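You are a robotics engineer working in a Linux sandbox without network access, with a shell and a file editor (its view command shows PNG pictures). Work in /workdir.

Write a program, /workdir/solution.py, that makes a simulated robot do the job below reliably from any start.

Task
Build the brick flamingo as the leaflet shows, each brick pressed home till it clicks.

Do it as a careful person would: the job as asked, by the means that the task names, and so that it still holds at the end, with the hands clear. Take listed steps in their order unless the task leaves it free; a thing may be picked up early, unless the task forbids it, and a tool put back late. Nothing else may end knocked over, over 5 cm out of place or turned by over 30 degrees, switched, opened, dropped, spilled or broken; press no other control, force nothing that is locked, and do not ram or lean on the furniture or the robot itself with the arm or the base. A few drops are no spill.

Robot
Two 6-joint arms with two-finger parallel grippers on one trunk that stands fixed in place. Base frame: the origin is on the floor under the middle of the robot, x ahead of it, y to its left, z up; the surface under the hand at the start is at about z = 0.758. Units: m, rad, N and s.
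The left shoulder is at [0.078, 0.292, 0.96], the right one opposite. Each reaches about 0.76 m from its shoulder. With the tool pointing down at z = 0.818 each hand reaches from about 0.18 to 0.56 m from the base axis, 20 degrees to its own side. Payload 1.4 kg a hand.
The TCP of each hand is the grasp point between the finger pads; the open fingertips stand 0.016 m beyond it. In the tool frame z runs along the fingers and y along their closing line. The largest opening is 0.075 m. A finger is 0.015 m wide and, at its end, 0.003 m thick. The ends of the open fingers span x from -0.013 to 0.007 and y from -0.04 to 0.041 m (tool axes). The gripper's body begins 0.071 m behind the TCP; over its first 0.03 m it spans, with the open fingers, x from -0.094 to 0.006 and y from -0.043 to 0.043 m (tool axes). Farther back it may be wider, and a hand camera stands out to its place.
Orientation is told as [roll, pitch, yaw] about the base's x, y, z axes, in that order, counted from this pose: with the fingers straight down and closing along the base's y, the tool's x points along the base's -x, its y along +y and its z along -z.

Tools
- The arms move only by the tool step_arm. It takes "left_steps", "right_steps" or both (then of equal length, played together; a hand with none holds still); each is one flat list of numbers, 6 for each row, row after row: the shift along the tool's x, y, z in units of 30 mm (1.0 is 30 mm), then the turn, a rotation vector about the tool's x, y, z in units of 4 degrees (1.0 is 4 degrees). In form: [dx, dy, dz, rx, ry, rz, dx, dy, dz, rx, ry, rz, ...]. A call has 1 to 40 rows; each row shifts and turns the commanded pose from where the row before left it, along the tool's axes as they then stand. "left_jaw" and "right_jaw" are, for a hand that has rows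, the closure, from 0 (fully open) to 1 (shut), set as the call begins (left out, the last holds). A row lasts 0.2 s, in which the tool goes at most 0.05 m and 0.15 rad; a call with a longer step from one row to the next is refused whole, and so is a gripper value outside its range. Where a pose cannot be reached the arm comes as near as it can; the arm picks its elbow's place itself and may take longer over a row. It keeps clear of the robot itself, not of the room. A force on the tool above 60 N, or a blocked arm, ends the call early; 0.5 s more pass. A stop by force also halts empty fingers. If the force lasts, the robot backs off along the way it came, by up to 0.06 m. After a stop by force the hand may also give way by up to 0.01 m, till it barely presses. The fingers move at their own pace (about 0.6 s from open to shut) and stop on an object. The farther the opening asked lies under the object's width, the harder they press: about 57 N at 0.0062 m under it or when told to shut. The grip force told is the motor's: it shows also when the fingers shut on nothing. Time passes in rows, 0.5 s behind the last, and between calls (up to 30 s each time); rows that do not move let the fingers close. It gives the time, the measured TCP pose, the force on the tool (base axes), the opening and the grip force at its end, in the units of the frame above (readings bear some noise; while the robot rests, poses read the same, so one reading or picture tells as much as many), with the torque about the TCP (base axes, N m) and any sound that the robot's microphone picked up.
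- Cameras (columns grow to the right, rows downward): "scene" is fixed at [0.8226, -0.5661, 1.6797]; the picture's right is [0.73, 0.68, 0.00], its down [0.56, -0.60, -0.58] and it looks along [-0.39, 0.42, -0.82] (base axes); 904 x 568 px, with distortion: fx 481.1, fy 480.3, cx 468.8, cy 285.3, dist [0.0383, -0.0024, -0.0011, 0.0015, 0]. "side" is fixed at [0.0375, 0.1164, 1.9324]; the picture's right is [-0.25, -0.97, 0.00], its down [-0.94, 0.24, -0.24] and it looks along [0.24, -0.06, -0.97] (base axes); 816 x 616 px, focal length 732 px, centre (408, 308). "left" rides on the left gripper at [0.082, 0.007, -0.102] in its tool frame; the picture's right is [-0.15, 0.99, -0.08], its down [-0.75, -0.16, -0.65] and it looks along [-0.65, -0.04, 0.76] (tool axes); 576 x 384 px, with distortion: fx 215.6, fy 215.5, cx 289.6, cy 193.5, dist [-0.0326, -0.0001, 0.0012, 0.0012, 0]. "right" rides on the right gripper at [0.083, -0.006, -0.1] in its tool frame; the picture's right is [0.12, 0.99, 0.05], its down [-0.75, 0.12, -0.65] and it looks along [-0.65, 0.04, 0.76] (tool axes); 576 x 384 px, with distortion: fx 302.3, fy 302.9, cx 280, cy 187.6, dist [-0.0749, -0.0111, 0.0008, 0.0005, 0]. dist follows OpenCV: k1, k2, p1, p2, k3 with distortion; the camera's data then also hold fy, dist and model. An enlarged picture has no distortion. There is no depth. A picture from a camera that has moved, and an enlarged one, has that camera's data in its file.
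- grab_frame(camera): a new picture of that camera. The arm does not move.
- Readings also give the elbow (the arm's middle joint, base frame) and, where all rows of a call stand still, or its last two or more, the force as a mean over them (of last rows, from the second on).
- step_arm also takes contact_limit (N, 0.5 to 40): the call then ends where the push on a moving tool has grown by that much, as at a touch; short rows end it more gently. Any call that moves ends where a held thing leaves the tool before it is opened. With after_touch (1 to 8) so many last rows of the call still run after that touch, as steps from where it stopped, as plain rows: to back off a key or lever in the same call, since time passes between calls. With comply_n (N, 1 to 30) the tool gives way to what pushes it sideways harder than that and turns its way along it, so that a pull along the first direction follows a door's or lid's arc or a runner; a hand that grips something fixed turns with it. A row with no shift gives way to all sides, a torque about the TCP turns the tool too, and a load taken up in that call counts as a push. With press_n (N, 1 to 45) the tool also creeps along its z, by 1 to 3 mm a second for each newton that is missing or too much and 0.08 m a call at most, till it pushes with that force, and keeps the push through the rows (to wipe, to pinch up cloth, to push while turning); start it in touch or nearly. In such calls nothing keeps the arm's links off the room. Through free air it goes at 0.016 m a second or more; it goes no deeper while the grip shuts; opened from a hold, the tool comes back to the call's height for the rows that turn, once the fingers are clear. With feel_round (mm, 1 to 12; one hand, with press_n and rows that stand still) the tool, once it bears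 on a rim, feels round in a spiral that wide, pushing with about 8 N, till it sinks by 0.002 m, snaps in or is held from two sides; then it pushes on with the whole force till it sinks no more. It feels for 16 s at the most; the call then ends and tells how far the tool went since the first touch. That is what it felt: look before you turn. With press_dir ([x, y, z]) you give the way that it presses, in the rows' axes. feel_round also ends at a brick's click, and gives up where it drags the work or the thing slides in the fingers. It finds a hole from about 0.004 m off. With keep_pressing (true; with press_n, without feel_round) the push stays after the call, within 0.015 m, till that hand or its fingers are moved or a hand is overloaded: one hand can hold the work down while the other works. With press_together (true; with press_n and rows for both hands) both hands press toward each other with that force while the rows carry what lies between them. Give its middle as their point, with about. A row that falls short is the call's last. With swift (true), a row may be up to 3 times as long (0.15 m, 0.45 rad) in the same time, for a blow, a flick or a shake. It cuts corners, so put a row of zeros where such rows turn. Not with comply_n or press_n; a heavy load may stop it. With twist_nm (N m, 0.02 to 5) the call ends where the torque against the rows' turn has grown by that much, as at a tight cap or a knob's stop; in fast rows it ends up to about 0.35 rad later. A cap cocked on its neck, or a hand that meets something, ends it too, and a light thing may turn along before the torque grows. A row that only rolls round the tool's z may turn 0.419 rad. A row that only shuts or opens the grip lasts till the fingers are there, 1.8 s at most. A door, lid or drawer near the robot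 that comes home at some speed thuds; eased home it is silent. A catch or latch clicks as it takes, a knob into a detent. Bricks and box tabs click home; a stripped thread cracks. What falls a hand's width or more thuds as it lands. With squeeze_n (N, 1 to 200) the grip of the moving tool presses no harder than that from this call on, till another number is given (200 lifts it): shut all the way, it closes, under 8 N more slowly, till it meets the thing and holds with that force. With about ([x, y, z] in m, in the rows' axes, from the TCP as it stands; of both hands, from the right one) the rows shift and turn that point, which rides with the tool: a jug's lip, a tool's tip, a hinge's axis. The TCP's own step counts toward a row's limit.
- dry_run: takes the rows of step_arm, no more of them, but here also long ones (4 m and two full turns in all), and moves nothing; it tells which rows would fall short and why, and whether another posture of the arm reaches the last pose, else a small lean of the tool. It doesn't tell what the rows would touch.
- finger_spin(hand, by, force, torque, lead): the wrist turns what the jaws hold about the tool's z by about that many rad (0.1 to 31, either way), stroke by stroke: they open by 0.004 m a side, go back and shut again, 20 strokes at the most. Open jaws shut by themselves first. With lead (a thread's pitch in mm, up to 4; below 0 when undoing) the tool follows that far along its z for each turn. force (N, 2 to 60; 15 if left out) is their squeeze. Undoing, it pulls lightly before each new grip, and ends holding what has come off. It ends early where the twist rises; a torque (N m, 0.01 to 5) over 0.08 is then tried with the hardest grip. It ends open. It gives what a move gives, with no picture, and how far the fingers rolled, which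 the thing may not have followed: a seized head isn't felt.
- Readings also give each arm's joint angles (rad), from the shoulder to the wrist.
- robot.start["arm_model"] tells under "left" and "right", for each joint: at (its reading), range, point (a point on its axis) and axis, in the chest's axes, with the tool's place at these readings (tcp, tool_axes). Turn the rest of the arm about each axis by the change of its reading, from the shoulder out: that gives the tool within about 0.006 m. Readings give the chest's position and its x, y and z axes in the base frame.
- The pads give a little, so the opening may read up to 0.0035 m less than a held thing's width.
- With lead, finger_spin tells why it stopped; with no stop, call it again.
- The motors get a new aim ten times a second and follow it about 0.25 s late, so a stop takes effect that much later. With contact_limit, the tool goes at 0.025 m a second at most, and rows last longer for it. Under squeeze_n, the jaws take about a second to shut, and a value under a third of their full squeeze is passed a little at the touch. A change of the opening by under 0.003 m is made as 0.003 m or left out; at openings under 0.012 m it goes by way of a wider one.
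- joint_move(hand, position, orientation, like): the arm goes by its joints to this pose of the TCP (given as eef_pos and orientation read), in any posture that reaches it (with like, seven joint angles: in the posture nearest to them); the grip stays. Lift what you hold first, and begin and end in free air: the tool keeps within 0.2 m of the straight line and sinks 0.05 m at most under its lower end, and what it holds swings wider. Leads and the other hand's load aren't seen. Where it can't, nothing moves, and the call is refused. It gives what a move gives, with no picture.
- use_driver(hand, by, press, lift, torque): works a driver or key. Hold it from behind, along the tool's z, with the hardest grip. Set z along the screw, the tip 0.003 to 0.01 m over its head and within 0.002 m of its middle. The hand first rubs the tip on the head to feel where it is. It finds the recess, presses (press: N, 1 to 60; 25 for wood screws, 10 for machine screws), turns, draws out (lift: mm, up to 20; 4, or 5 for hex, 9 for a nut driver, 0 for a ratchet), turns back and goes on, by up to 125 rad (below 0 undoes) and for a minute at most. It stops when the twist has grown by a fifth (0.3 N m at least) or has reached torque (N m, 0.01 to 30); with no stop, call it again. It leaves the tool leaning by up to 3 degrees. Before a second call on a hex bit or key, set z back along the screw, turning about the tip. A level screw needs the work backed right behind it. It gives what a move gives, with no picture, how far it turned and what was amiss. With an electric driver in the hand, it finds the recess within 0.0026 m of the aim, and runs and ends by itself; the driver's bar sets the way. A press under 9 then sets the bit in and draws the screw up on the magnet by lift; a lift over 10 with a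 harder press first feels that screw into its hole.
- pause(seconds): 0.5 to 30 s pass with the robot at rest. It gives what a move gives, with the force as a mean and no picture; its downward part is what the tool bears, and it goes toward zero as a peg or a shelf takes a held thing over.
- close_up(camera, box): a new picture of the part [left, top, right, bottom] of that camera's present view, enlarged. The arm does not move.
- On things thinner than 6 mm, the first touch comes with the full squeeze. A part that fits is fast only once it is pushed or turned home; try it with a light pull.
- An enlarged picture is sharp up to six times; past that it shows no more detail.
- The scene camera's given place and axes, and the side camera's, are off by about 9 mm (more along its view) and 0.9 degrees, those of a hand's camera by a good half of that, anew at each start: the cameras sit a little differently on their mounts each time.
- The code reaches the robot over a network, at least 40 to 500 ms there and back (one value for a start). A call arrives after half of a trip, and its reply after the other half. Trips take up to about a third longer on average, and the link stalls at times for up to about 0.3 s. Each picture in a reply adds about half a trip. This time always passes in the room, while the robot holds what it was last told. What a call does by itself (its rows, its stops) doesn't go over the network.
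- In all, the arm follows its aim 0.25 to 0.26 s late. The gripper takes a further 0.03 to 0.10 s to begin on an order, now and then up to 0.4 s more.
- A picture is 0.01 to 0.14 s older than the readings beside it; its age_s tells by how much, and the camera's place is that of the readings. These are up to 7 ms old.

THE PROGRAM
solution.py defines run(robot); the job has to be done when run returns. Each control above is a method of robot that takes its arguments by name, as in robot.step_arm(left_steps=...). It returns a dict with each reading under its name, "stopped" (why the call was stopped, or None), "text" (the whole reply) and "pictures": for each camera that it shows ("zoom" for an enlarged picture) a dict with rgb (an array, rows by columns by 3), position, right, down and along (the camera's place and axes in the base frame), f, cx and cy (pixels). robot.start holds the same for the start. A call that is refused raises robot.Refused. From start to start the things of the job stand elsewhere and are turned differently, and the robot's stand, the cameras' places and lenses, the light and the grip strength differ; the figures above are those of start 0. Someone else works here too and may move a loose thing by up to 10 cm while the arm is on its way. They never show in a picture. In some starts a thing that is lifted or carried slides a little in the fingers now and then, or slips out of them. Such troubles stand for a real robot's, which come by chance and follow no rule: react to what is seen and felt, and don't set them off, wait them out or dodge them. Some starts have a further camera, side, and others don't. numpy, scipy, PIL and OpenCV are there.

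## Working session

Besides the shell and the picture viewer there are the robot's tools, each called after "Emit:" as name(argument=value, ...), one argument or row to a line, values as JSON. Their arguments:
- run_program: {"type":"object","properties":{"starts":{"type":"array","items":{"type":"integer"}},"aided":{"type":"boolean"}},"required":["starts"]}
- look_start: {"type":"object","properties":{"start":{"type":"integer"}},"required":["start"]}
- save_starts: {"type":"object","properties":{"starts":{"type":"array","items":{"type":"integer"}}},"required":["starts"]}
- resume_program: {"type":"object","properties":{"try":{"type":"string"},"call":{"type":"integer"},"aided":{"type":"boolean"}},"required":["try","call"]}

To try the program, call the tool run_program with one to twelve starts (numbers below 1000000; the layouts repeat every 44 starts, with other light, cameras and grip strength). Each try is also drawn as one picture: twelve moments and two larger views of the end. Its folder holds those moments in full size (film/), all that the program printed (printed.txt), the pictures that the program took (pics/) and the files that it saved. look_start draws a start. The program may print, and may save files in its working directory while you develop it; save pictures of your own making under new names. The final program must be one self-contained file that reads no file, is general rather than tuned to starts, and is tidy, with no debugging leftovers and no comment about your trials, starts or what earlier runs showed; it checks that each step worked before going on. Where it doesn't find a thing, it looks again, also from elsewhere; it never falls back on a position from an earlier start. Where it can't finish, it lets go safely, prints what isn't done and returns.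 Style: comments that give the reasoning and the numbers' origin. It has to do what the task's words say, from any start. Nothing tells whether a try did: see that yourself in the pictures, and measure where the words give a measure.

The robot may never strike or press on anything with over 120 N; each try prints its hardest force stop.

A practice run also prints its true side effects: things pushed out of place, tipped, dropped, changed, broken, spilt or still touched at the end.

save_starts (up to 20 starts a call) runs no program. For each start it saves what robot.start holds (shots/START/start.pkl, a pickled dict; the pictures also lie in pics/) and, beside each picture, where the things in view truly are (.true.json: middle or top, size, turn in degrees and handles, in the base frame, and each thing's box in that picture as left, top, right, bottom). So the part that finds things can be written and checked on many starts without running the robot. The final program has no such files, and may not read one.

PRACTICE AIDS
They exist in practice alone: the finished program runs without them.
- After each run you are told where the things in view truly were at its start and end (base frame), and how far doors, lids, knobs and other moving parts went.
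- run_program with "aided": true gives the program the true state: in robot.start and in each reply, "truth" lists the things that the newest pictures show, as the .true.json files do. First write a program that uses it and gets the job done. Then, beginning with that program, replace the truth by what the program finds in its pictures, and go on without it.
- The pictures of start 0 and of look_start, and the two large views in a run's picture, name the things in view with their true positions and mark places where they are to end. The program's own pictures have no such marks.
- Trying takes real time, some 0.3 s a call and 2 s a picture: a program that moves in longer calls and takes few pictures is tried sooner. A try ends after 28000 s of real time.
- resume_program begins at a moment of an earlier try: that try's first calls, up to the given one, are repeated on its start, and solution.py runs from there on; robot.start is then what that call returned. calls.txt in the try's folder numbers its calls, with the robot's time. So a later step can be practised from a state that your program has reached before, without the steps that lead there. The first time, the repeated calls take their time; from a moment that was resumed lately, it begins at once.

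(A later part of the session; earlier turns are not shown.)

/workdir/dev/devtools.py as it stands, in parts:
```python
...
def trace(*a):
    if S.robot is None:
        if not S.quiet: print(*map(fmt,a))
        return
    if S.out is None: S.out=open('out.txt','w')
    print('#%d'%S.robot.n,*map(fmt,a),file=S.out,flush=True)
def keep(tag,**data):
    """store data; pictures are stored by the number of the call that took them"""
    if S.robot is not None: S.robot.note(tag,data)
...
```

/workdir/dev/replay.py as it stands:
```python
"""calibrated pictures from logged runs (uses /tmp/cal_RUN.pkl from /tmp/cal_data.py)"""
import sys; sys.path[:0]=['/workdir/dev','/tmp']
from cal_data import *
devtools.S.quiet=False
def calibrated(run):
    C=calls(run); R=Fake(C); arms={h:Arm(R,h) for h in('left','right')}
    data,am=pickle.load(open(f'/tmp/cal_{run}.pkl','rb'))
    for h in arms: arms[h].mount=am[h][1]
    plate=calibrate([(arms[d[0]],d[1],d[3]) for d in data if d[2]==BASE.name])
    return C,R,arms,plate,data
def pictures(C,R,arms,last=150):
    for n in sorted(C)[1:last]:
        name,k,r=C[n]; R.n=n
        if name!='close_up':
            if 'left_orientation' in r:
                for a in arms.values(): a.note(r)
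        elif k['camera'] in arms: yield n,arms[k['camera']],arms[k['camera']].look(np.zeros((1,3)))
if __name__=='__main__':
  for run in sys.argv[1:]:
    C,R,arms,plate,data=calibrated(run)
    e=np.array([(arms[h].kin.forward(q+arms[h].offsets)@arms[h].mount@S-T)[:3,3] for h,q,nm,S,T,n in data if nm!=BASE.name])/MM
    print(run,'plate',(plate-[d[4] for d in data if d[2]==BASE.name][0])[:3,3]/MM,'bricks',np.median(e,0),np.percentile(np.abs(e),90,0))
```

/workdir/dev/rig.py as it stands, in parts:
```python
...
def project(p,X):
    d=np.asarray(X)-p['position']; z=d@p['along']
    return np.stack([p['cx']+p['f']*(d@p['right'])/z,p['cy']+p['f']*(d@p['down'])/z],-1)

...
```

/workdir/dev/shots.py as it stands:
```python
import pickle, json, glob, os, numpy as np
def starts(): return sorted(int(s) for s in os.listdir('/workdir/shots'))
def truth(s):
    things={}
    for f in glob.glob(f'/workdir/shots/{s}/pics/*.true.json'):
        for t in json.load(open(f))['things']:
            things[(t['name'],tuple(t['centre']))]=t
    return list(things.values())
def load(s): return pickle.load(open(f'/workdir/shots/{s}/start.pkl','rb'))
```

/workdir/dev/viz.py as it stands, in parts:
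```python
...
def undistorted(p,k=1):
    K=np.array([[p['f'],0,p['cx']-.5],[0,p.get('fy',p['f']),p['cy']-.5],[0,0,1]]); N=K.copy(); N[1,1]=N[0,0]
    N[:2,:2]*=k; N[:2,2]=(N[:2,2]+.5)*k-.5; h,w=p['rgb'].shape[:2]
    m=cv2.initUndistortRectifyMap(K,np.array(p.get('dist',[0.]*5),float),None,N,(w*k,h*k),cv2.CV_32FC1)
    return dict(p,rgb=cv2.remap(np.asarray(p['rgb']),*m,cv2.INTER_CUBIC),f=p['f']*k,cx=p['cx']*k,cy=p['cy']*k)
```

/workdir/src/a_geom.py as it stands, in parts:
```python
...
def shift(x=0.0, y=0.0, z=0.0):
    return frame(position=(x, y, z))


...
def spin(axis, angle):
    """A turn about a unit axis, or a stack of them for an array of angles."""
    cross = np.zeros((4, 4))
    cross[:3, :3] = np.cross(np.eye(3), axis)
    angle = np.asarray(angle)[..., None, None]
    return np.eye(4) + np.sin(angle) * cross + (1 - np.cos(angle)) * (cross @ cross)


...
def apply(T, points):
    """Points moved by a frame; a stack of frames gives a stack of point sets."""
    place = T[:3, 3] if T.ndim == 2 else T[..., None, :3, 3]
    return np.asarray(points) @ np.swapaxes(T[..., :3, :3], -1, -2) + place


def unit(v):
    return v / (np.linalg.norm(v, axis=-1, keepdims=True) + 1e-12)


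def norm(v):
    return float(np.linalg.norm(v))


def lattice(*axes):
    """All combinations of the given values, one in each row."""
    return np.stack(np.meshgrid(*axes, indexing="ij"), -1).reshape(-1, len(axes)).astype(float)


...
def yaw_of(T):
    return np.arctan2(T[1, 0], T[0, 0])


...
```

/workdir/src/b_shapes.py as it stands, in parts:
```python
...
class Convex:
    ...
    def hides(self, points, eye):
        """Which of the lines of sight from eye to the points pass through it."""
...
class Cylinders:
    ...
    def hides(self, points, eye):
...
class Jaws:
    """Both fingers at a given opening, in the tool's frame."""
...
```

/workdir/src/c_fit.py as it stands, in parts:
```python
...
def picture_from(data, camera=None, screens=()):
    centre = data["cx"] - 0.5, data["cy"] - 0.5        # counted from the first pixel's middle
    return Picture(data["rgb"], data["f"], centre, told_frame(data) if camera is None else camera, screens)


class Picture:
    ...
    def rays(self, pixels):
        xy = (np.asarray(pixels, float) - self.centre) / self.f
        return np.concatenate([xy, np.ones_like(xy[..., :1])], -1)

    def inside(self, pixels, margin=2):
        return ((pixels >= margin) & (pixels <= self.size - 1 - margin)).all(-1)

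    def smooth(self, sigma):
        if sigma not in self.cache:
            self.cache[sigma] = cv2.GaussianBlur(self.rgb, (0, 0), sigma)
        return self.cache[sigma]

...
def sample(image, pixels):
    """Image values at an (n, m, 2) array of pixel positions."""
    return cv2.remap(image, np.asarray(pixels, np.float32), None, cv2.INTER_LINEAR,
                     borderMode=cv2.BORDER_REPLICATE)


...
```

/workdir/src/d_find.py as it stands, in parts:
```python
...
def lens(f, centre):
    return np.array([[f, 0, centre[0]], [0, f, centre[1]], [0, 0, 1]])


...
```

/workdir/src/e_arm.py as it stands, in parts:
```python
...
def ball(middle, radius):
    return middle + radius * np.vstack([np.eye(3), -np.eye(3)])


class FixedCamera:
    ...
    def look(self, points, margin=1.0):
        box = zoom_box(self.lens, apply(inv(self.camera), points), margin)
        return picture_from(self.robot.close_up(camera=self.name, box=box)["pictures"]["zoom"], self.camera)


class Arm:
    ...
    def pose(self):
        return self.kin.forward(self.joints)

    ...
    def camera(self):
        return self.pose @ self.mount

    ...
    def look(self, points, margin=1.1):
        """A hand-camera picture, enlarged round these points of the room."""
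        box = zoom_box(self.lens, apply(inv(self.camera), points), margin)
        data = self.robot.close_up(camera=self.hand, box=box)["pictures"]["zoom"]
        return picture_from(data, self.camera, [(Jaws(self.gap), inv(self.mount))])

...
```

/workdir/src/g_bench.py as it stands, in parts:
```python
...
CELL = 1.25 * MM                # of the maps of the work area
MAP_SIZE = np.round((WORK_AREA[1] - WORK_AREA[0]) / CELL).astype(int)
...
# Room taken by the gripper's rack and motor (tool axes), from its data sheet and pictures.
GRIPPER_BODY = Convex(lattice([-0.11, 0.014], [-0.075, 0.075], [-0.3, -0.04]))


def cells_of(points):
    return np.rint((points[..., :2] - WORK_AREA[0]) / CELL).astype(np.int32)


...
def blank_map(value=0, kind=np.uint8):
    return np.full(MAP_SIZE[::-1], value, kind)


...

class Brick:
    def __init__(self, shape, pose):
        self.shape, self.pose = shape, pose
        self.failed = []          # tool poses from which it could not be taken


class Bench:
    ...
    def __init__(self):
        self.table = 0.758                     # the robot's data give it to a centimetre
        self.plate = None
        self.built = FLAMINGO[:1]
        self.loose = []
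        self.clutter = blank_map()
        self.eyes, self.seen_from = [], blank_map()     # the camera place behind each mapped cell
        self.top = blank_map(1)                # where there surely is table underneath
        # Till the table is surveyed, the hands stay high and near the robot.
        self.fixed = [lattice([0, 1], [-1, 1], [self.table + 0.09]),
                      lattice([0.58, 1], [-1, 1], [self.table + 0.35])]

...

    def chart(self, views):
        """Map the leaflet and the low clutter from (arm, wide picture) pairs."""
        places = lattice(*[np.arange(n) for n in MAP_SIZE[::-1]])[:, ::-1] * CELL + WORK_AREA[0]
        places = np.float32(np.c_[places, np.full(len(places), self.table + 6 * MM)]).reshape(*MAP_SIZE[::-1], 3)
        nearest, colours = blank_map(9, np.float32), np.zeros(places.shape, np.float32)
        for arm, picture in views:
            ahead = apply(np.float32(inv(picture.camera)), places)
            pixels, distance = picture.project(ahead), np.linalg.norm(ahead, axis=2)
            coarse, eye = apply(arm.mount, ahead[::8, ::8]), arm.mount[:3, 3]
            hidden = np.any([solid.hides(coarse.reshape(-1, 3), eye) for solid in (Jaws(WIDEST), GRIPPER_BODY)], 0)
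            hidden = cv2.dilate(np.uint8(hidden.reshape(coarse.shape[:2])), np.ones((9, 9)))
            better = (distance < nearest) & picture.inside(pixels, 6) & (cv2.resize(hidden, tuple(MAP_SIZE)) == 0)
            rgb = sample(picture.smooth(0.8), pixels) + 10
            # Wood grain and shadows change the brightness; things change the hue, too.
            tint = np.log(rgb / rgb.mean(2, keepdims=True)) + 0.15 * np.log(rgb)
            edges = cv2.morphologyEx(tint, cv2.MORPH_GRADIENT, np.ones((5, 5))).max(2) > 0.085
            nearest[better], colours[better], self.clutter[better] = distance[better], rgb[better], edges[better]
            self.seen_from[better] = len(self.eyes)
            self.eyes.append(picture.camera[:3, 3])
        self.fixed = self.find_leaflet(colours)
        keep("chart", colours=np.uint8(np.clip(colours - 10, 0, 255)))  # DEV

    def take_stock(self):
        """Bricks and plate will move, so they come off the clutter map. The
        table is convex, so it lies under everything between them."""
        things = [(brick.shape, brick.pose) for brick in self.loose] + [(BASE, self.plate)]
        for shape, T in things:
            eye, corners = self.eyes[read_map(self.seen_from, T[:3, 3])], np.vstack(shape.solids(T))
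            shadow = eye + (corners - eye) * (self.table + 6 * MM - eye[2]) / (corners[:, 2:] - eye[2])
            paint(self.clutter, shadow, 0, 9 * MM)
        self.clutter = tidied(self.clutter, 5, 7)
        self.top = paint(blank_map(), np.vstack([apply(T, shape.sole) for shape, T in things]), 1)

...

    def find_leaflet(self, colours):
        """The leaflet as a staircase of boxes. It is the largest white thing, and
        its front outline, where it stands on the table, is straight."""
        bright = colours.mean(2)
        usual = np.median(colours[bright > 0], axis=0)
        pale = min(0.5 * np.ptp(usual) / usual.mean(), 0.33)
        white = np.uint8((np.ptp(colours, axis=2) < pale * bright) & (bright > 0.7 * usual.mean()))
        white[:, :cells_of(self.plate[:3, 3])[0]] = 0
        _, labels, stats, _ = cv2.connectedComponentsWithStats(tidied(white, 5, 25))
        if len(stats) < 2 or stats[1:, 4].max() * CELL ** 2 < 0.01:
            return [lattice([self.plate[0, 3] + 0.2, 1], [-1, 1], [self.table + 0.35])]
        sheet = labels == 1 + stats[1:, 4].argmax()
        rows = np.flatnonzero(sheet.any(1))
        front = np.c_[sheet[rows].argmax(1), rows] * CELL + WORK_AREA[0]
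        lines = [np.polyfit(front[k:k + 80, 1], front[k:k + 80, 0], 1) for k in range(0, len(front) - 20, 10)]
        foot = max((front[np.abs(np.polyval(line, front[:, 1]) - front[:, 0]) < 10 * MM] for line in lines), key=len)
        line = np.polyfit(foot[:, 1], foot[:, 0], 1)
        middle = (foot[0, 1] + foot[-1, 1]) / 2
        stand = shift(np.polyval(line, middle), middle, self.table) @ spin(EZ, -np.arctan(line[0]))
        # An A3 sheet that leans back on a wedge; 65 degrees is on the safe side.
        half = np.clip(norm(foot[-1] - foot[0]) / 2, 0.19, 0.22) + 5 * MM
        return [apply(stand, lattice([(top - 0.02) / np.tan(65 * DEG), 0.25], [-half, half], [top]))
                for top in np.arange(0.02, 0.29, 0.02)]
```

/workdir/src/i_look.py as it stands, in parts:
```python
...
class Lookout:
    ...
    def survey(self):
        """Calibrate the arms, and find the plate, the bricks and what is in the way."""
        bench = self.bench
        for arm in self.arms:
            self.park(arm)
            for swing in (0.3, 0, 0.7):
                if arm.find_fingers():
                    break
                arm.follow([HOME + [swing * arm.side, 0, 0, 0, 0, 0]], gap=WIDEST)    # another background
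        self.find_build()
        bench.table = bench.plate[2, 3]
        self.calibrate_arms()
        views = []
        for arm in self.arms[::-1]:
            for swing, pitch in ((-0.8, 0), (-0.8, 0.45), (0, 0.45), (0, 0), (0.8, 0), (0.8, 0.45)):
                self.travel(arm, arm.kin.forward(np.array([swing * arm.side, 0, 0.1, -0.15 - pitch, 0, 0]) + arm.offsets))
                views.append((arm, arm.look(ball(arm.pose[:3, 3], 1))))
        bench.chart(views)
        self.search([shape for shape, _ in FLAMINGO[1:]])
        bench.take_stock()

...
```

```bash
cd /workdir; cat > /tmp/a.py <<'X'
import sys; sys.path.insert(0,'/workdir/dev')
from replay import *
out={}
for run in ('022_start9','022_start13','016_start4','016_start24','016_start32'):
    C,R,arms,plate,data=calibrated(run)
    W=[(n,a.mount,p) for n,a,p in pictures(C,R,arms) if p.f<1.1*a.lens['f'] and n>8]
    for n,m,p in W: p.rgb=np.uint8(p.rgb)
    print(run,[w[0] for w in W]); out[run]=(W,plate)
pickle.dump(out,open('/tmp/wide.pkl','wb'))
W=out['022_start9'][0]
ims=[w[2].rgb for w in W]
cv2.imwrite('/tmp/a.png',np.vstack([np.hstack([ims[i] for i in r]) for r in ((0,1,2),(6,7,8))])[...,::-1])
X
python3 /tmp/a.py | grep -v calib
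```

```text
022_start9 [39, 41, 43, 45, 47, 49, 53, 55, 57, 59, 61, 63]
022_start13 [39, 41, 43, 45, 47, 49, 53, 55, 57, 59, 61, 63]
016_start4 [18, 32, 38, 44, 50, 56, 62, 68, 74, 80, 92, 98, 104, 107, 110, 113, 116, 119, 122, 125, 128, 131, 134, 137, 140]
016_start24 [32, 38, 44, 50, 56, 62, 68, 74, 80, 92, 98, 104, 107, 110, 113, 116, 119, 122, 125, 128, 131, 134, 137, 140]
016_start32 [32, 38, 44, 50, 56, 62, 68, 74, 80, 92, 98, 104, 107, 110, 113, 116, 119, 122, 125, 128, 131, 134, 137, 140]
```

View /tmp/a.png

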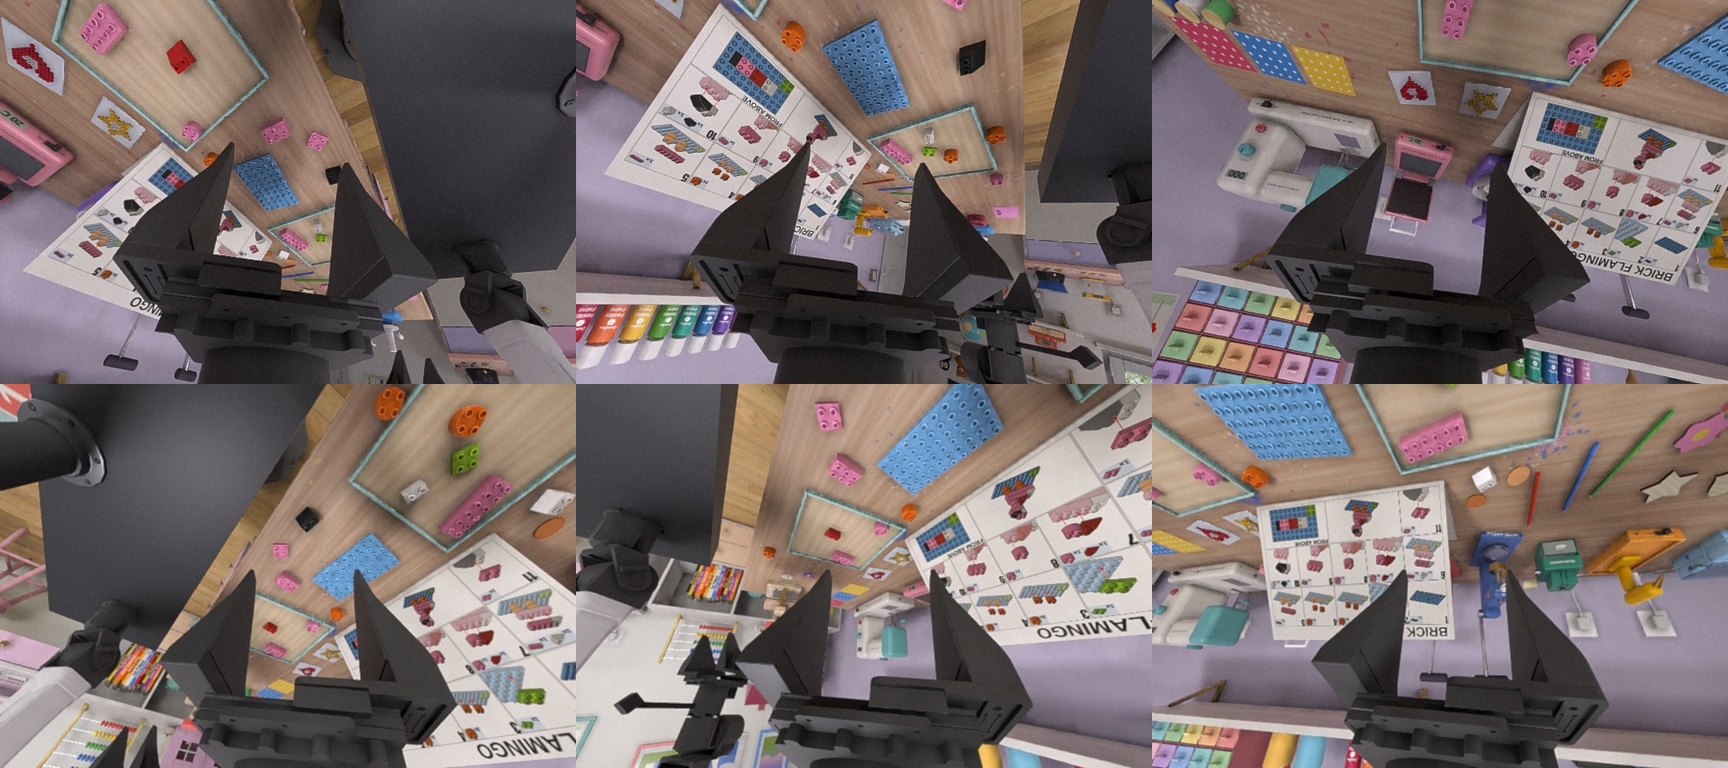

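```bash
cd /workdir && cat > /tmp/a.py <<'X'
import sys; sys.path.insert(0,'/workdir/dev')
from replay import *
out=pickle.load(open('/tmp/wide.pkl','rb')); W=out['022_start9'][0]
off={0:(0,0),1:(576,0),2:(1152,0),6:(0,384),7:(576,384),8:(1152,384)}
def ray(i,u,v):
    p=W[i][2]; return p.camera[:3,3],p.camera[:3,:3]@unit(p.rays(np.array([u,v])-off[i]))
def tri(*obs):
    A=0;b=0
    for o in obs:
        c,d=ray(*o); M=np.eye(3)-np.outer(d,d); A=A+M; b=b+M@c
    x=np.linalg.solve(A,b); print(x/MM,[round(norm(np.cross(x-ray(*o)[0],ray(*o)[1]))/MM,1) for o in obs]); return x
br=tri((1,725,3),(2,1536,92),(8,1257,504),(0,163,143)); tr=tri((1,604,174),(8,1272,640),(0,24,271)); bl=tri((1,868,147),(8,1445,481),(6,493,533)); tl=tri((2,1690,284),(8,1455,639))
print(norm(br-bl),norm(tr-tl),norm(tr-br),norm(tl-bl),np.arcsin(unit(tr-br)[2])/DEG,np.arcsin(unit(tl-bl)[2])/DEG)
for o in ((0,338,0),(0,420,250),(1,1041,202),(1,1062,202),(1,1062,10),(7,712,560),(7,727,540),(7,730,390),(6,305,430)):
    c,d=ray(*o); print(o,c/MM,[((c+d*(z-c[2])/d[2])[:2]/MM).round() for z in (.82,.85,.88,.91)])
import shots
st=shots.load(0); cv2.imwrite('/tmp/a.png',np.hstack([cv2.resize(st['pictures']['side']['rgb'],(752,568)),st['pictures']['scene']['rgb']])[...,::-1])
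print(st['arm_model']['left']['point'])
X
python3 /tmp/a.py | grep -v calib
```

```text
[ 559.1  -142.54  754.91] [0.3, 2.0, 5.1, 3.3]
[ 704.73 -137.47 1022.39] [3.1, 2.1, 1.4]
[558.01 276.74 736.94] [2.5, 1.4, 3.8]
[ 663.25  284.89 1018.31] [8.0, 8.0]
0.41966854442730317 0.42441299978950453 0.3045909917538558 0.3005102975837813 61.419897176984705 69.43744024288426
(0, 338, 0) [ 188.88 -201.43 1114.71] [array([ 167., -181.]), array([ 169., -183.]), array([ 172., -185.]), array([ 174., -187.])]
(0, 420, 250) [ 188.88 -201.43 1114.71] [array([145., 351.]), array([150., 295.]), array([154., 239.]), array([159., 183.])]
(1, 1041, 202) [ 240.73 -148.64 1077.02] [array([155., 529.]), array([165., 450.]), array([175., 371.]), array([185., 292.])]
(1, 1062, 202) [ 240.73 -148.64 1077.02] [array([116., 530.]), array([131., 451.]), array([145., 372.]), array([160., 293.])]
(1, 1062, 10) [ 240.73 -148.64 1077.02] [array([186.,  30.]), array([193.,   9.]), array([199., -12.]), array([205., -33.])]
(7, 712, 560) [ 223.55  151.67 1077.27] [array([ 170., -485.]), array([ 176., -410.]), array([ 182., -336.]), array([ 189., -262.])]
(7, 727, 540) [ 223.55  151.67 1077.27] [array([ 193., -346.]), array([ 196., -288.]), array([ 200., -230.]), array([ 204., -172.])]
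(7, 730, 390) [ 223.55  151.67 1077.27] [array([169., -21.]), array([175.,  -1.]), array([181.,  19.]), array([188.,  40.])]
(6, 305, 430) [ 173.16  204.36 1116.58] [array([174., 187.]), array([174., 188.]), array([174., 190.]), array([174., 192.])]
[[0.06, 0.3, -0.0409], [0.0783, 0.2918, 0.0], [0.0783, 0.2918, 0.0], [0.0958, 0.284, 0.2633], [0.3228, 0.1827, 0.3062], [0.3588, 0.1667, 0.2322], [0.3228, 0.183, 0.1969]]
```

View /tmp/a.png

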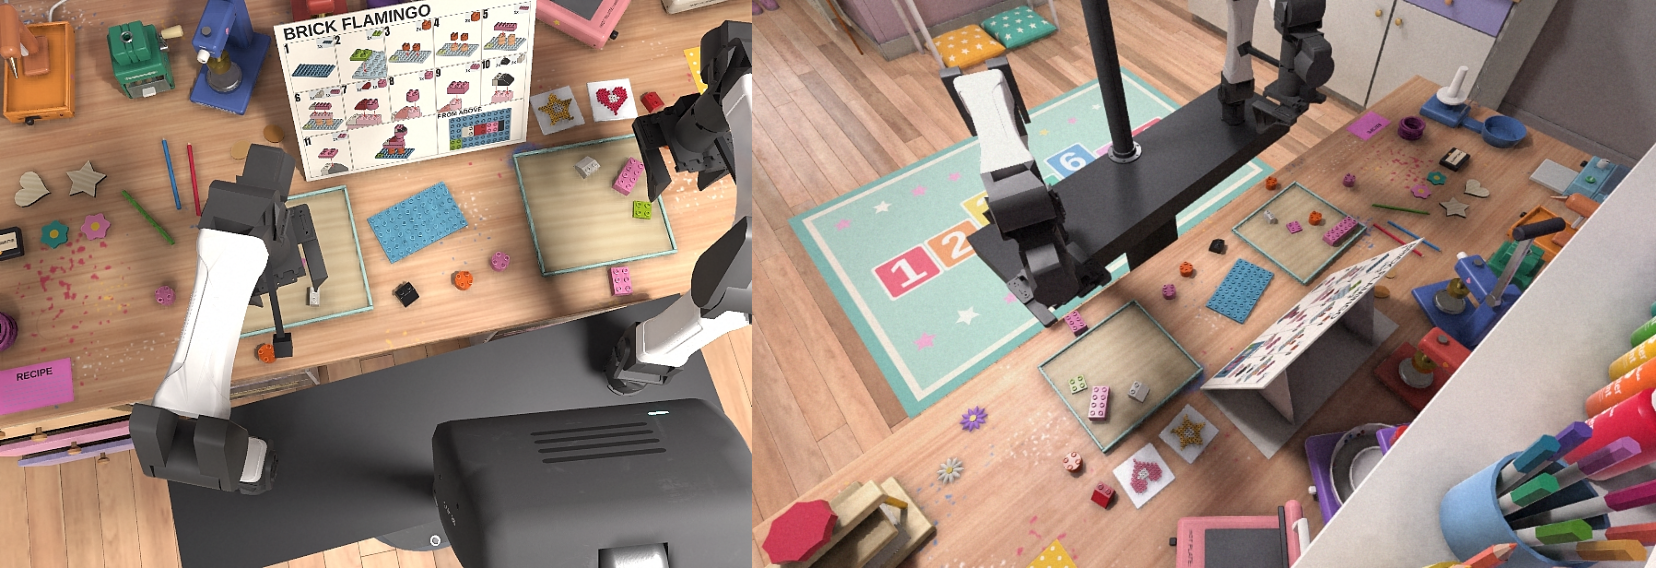

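```bash
cd /workdir && cat > /tmp/a.py <<'X'
import sys; sys.path.insert(0,'/workdir/dev')
from replay import *
from viz import undistorted
import shots
out=pickle.load(open('/tmp/wide.pkl','rb')); W=out['022_start9'][0]
B=lattice([-.12,.172],[-.38,.38],[.853,.893])
def draw(p):
    im=np.uint8(np.clip(np.float32(p.rgb)/255,0,1)**.55*255)[...,::-1].copy()
    for i in range(8):
        for j in range(i):
            if (B[i]!=B[j]).sum()==1:
                X=apply(inv(p.camera),np.linspace(B[i],B[j],60)); 
                for u in p.project(X[X[:,2]>.05]): cv2.circle(im,(int(u[0]),int(u[1])),1,(0,255,0),-1)
    return cv2.resize(im,(576,384))
ims=[draw(W[i][2]) for i in (1,6,7)]+[draw(picture_from(undistorted(shots.load(s)['pictures'][c]))) for s,c in ((0,'side'),(0,'scene'),(3,'scene'))]
cv2.imwrite('/tmp/a.png',np.vstack([np.hstack(ims[:3]),np.hstack(ims[3:])]))
print(sorted([(t['centre'][0],t['centre'][1],s) for s in range(34) for t in shots.truth(s) if t['centre'][0]<.225]))
X
python3 /tmp/a.py | grep -v calib
```

```text
[(0.176, 0.558, 13), (0.181, 0.264, 13), (0.188, 0.321, 17), (0.196, 0.45, 10), (0.202, 0.409, 14), (0.203, -0.296, 25), (0.213, -0.376, 21), (0.217, -0.519, 25), (0.218, 0.378, 29), (0.22, -0.383, 0), (0.224, 0.625, 31)]
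```

View /tmp/a.png

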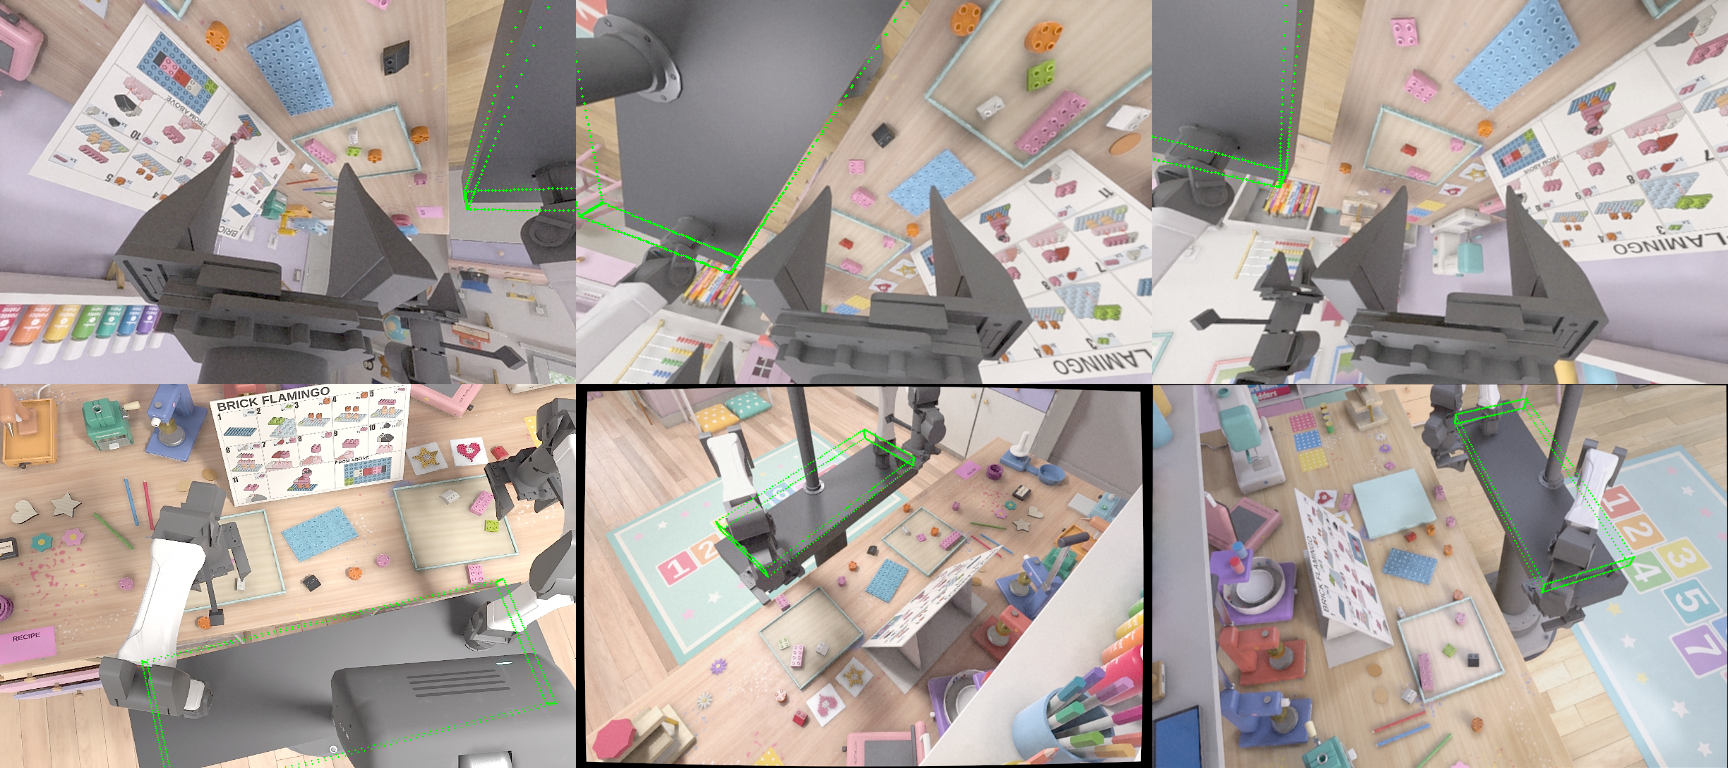

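```bash
cd /workdir && python3 - <<'X'
p='src/g_bench.py'; s=open(p).read()
a=s.index('    def find_leaflet(self')
s=s[:a].rstrip()+'\n'
a=s.index('    def chart(self'); b=s.index('    def take_stock')
s=s[:a]+'''    def chart(self, views):
        """Map the leaflet and the low clutter from wide pictures, each with its clear part."""
        places = lattice(*[np.arange(n) for n in MAP_SIZE[::-1]])[:, ::-1] * CELL + WORK_AREA[0]
        places = np.float32(np.c_[places, np.full(len(places), self.table + 6 * MM)]).reshape(*MAP_SIZE[::-1], 3)
        nearest = blank_map(9, np.float32)
        colours = np.zeros(places.shape, np.float32)  # DEV
        for picture, clear in views:
            ahead = apply(np.float32(inv(picture.camera)), places)
            pixels, distance = picture.project(ahead), np.linalg.norm(ahead, axis=2)
            better = (distance < nearest) & (sample(clear, pixels) > 0)
            rgb = sample(picture.smooth(0.8), pixels) + 10
            # Wood grain and shadows change the brightness; things change the hue, too.
            tint = np.log(rgb / rgb.mean(2, keepdims=True)) + 0.15 * np.log(rgb)
            edges = cv2.morphologyEx(tint, cv2.MORPH_GRADIENT, np.ones((5, 5))).max(2) > 0.085
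            nearest[better], self.clutter[better], self.seen_from[better] = distance[better], edges[better], len(self.eyes)
            colours[better] = rgb[better]  # DEV
            self.eyes.append(picture.camera[:3, 3])
        self.fixed = [BEAM] + find_leaflet(views, self.table)
        keep("chart", colours=np.uint8(np.clip(colours - 10, 0, 255)))  # DEV

'''+s[b:]
s=s.replace('''class Brick:
''','''def clear_part(arm, picture):
    """A mask of the pixels at which a hand's camera sees past the hand."""
    pixels = lattice(*[np.arange(2, n, 4) for n in picture.size[::-1]])[:, ::-1]
    ahead = apply(arm.mount, picture.rays(pixels))
    clear = picture.inside(pixels, 4)
    for solid in (Jaws(arm.gap), GRIPPER_BODY):
        clear &= ~solid.hides(ahead, arm.mount[:3, 3])
    return cv2.resize(cv2.erode(np.uint8(clear).reshape(len(range(2, picture.size[1], 4)), -1), np.ones((5, 5))),
                      tuple(picture.size))


def find_leaflet(views, table):
    """The leaflet as a staircase of boxes. It is an A3 sheet that leans back on
    a stand, and it is where the pictures are paler inside such a rim than outside."""
    half, height, slope = 0.21, 0.297, 65 * DEG

    def rim(inset):
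        points = np.vstack([lattice([inset, height - inset], np.linspace(-0.18, 0.18, 8), [0]),
                            lattice(np.linspace(0.03, 0.26, 6), [inset - half, half - inset], [0])])
        return np.float32(apply(spin(EY, -slope), points))

    def contrast(stands):
        total = 0
        for picture, clear in views:
            pale = np.log(10 + cv2.morphologyEx(picture.smooth(0.8).min(2), cv2.MORPH_CLOSE, np.ones((5, 5))))
            inner, outer = (picture.project(apply(np.float32(inv(picture.camera) @ stands), rim(inset)))
                            for inset in (12 * MM, -12 * MM))
            total += (np.clip(sample(pale, inner) - sample(pale, outer), -0.25, 0.25)
                      * sample(clear, inner) * sample(clear, outer)).sum(1)
        return total

    stands = np.array([shift(*place) for place in lattice(np.arange(0.44, 0.8, 0.01), np.arange(-0.3, 0.3, 0.012), [table])])
    rows = [stands @ spin(EZ, yaw * DEG) for yaw in range(-30, 31, 3)]
    scores = np.array([contrast(row) for row in rows])
    stand = np.vstack(rows)[scores.argmax()]
    trace("leaflet", stand[:2, 3] / MM, yaw_of(stand) / DEG, scores.max(), scores[:, np.linalg.norm(stands[:, :3, 3] - stand[:3, 3], axis=1) > 0.05].max())  # DEV
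    return [apply(stand, lattice([(top - 0.02) / np.tan(slope), 0.25], [-half - 0.01, half + 0.01], [top]))
            for top in np.arange(0.02, 0.29, 0.02)]


class Brick:
''')
s=s.replace('''

def cells_of''','''
# The top of the beam that carries both arms; it juts out over the table's edge.
BEAM = lattice([0, 0.168], [-0.385, 0.385], [0.862])


def cells_of''',1).replace('[-0.3, -0.04]))\n\n# The top','[-0.3, -0.04]))\n# The top')
s=s.replace("self.fixed = [lattice([0, 1], [-1, 1], [self.table + 0.09]),","self.fixed = [BEAM, lattice([0, 1], [-1, 1], [self.table + 0.09]),")
open(p,'w').write(s)
p='src/i_look.py'; s=open(p).read()
s=s.replace('''                views.append((arm, arm.look(ball(arm.pose[:3, 3], 1))))
''','''                picture = arm.look(ball(arm.pose[:3, 3], 1))
                views.append((picture, clear_part(arm, picture)))
''')
open(p,'w').write(s)
X
cat > /tmp/a.py <<'X'
import sys; sys.path.insert(0,'/workdir/dev')
from replay import *
import types,time
out=pickle.load(open('/tmp/wide.pkl','rb')); ims=[]
for run,(W,plate) in out.items():
    V=[]
    for n,m,p in (W if len(W)==12 else W[-12:]):
        p.rgb=np.float32(p.rgb); V.append((p,clear_part(types.SimpleNamespace(mount=m,gap=.075),p)))
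    t=time.time(); f=find_leaflet(V,plate[2,3]); print(time.time()-t)
    P=np.vstack([f[0][:2]-[0,0,.02],f[-1][1::-1]]); 
    p,c=max(V,key=lambda v:sample(v[1],v[0].project(apply(inv(v[0].camera),P))[None]).sum())
    im=np.uint8(p.rgb*(.5+.5*c[...,None]))[...,::-1].copy(); cv2.polylines(im,[np.int32(p.project(apply(inv(p.camera),P)))],True,(0,255,0),1); ims.append(im)
ims.append(im*0)
cv2.imwrite('/tmp/a.png',cv2.resize(np.vstack([np.hstack(ims[:3]),np.hstack(ims[3:])]),None,fx=.7,fy=.7,interpolation=cv2.INTER_AREA))
X
python3 /tmp/a.py
```

```text
leaflet [540 72] 3 17.7 10.4
3.727201223373413
leaflet [520 168] 12 19 15.1
3.636486053466797
leaflet [640 168] 6 14.9 10.5
3.745157480239868
leaflet [620 -108] -9 24.7 15.5
3.6764743328094482
leaflet [640 96] 15 16.1 10.9
3.7460076808929443
```

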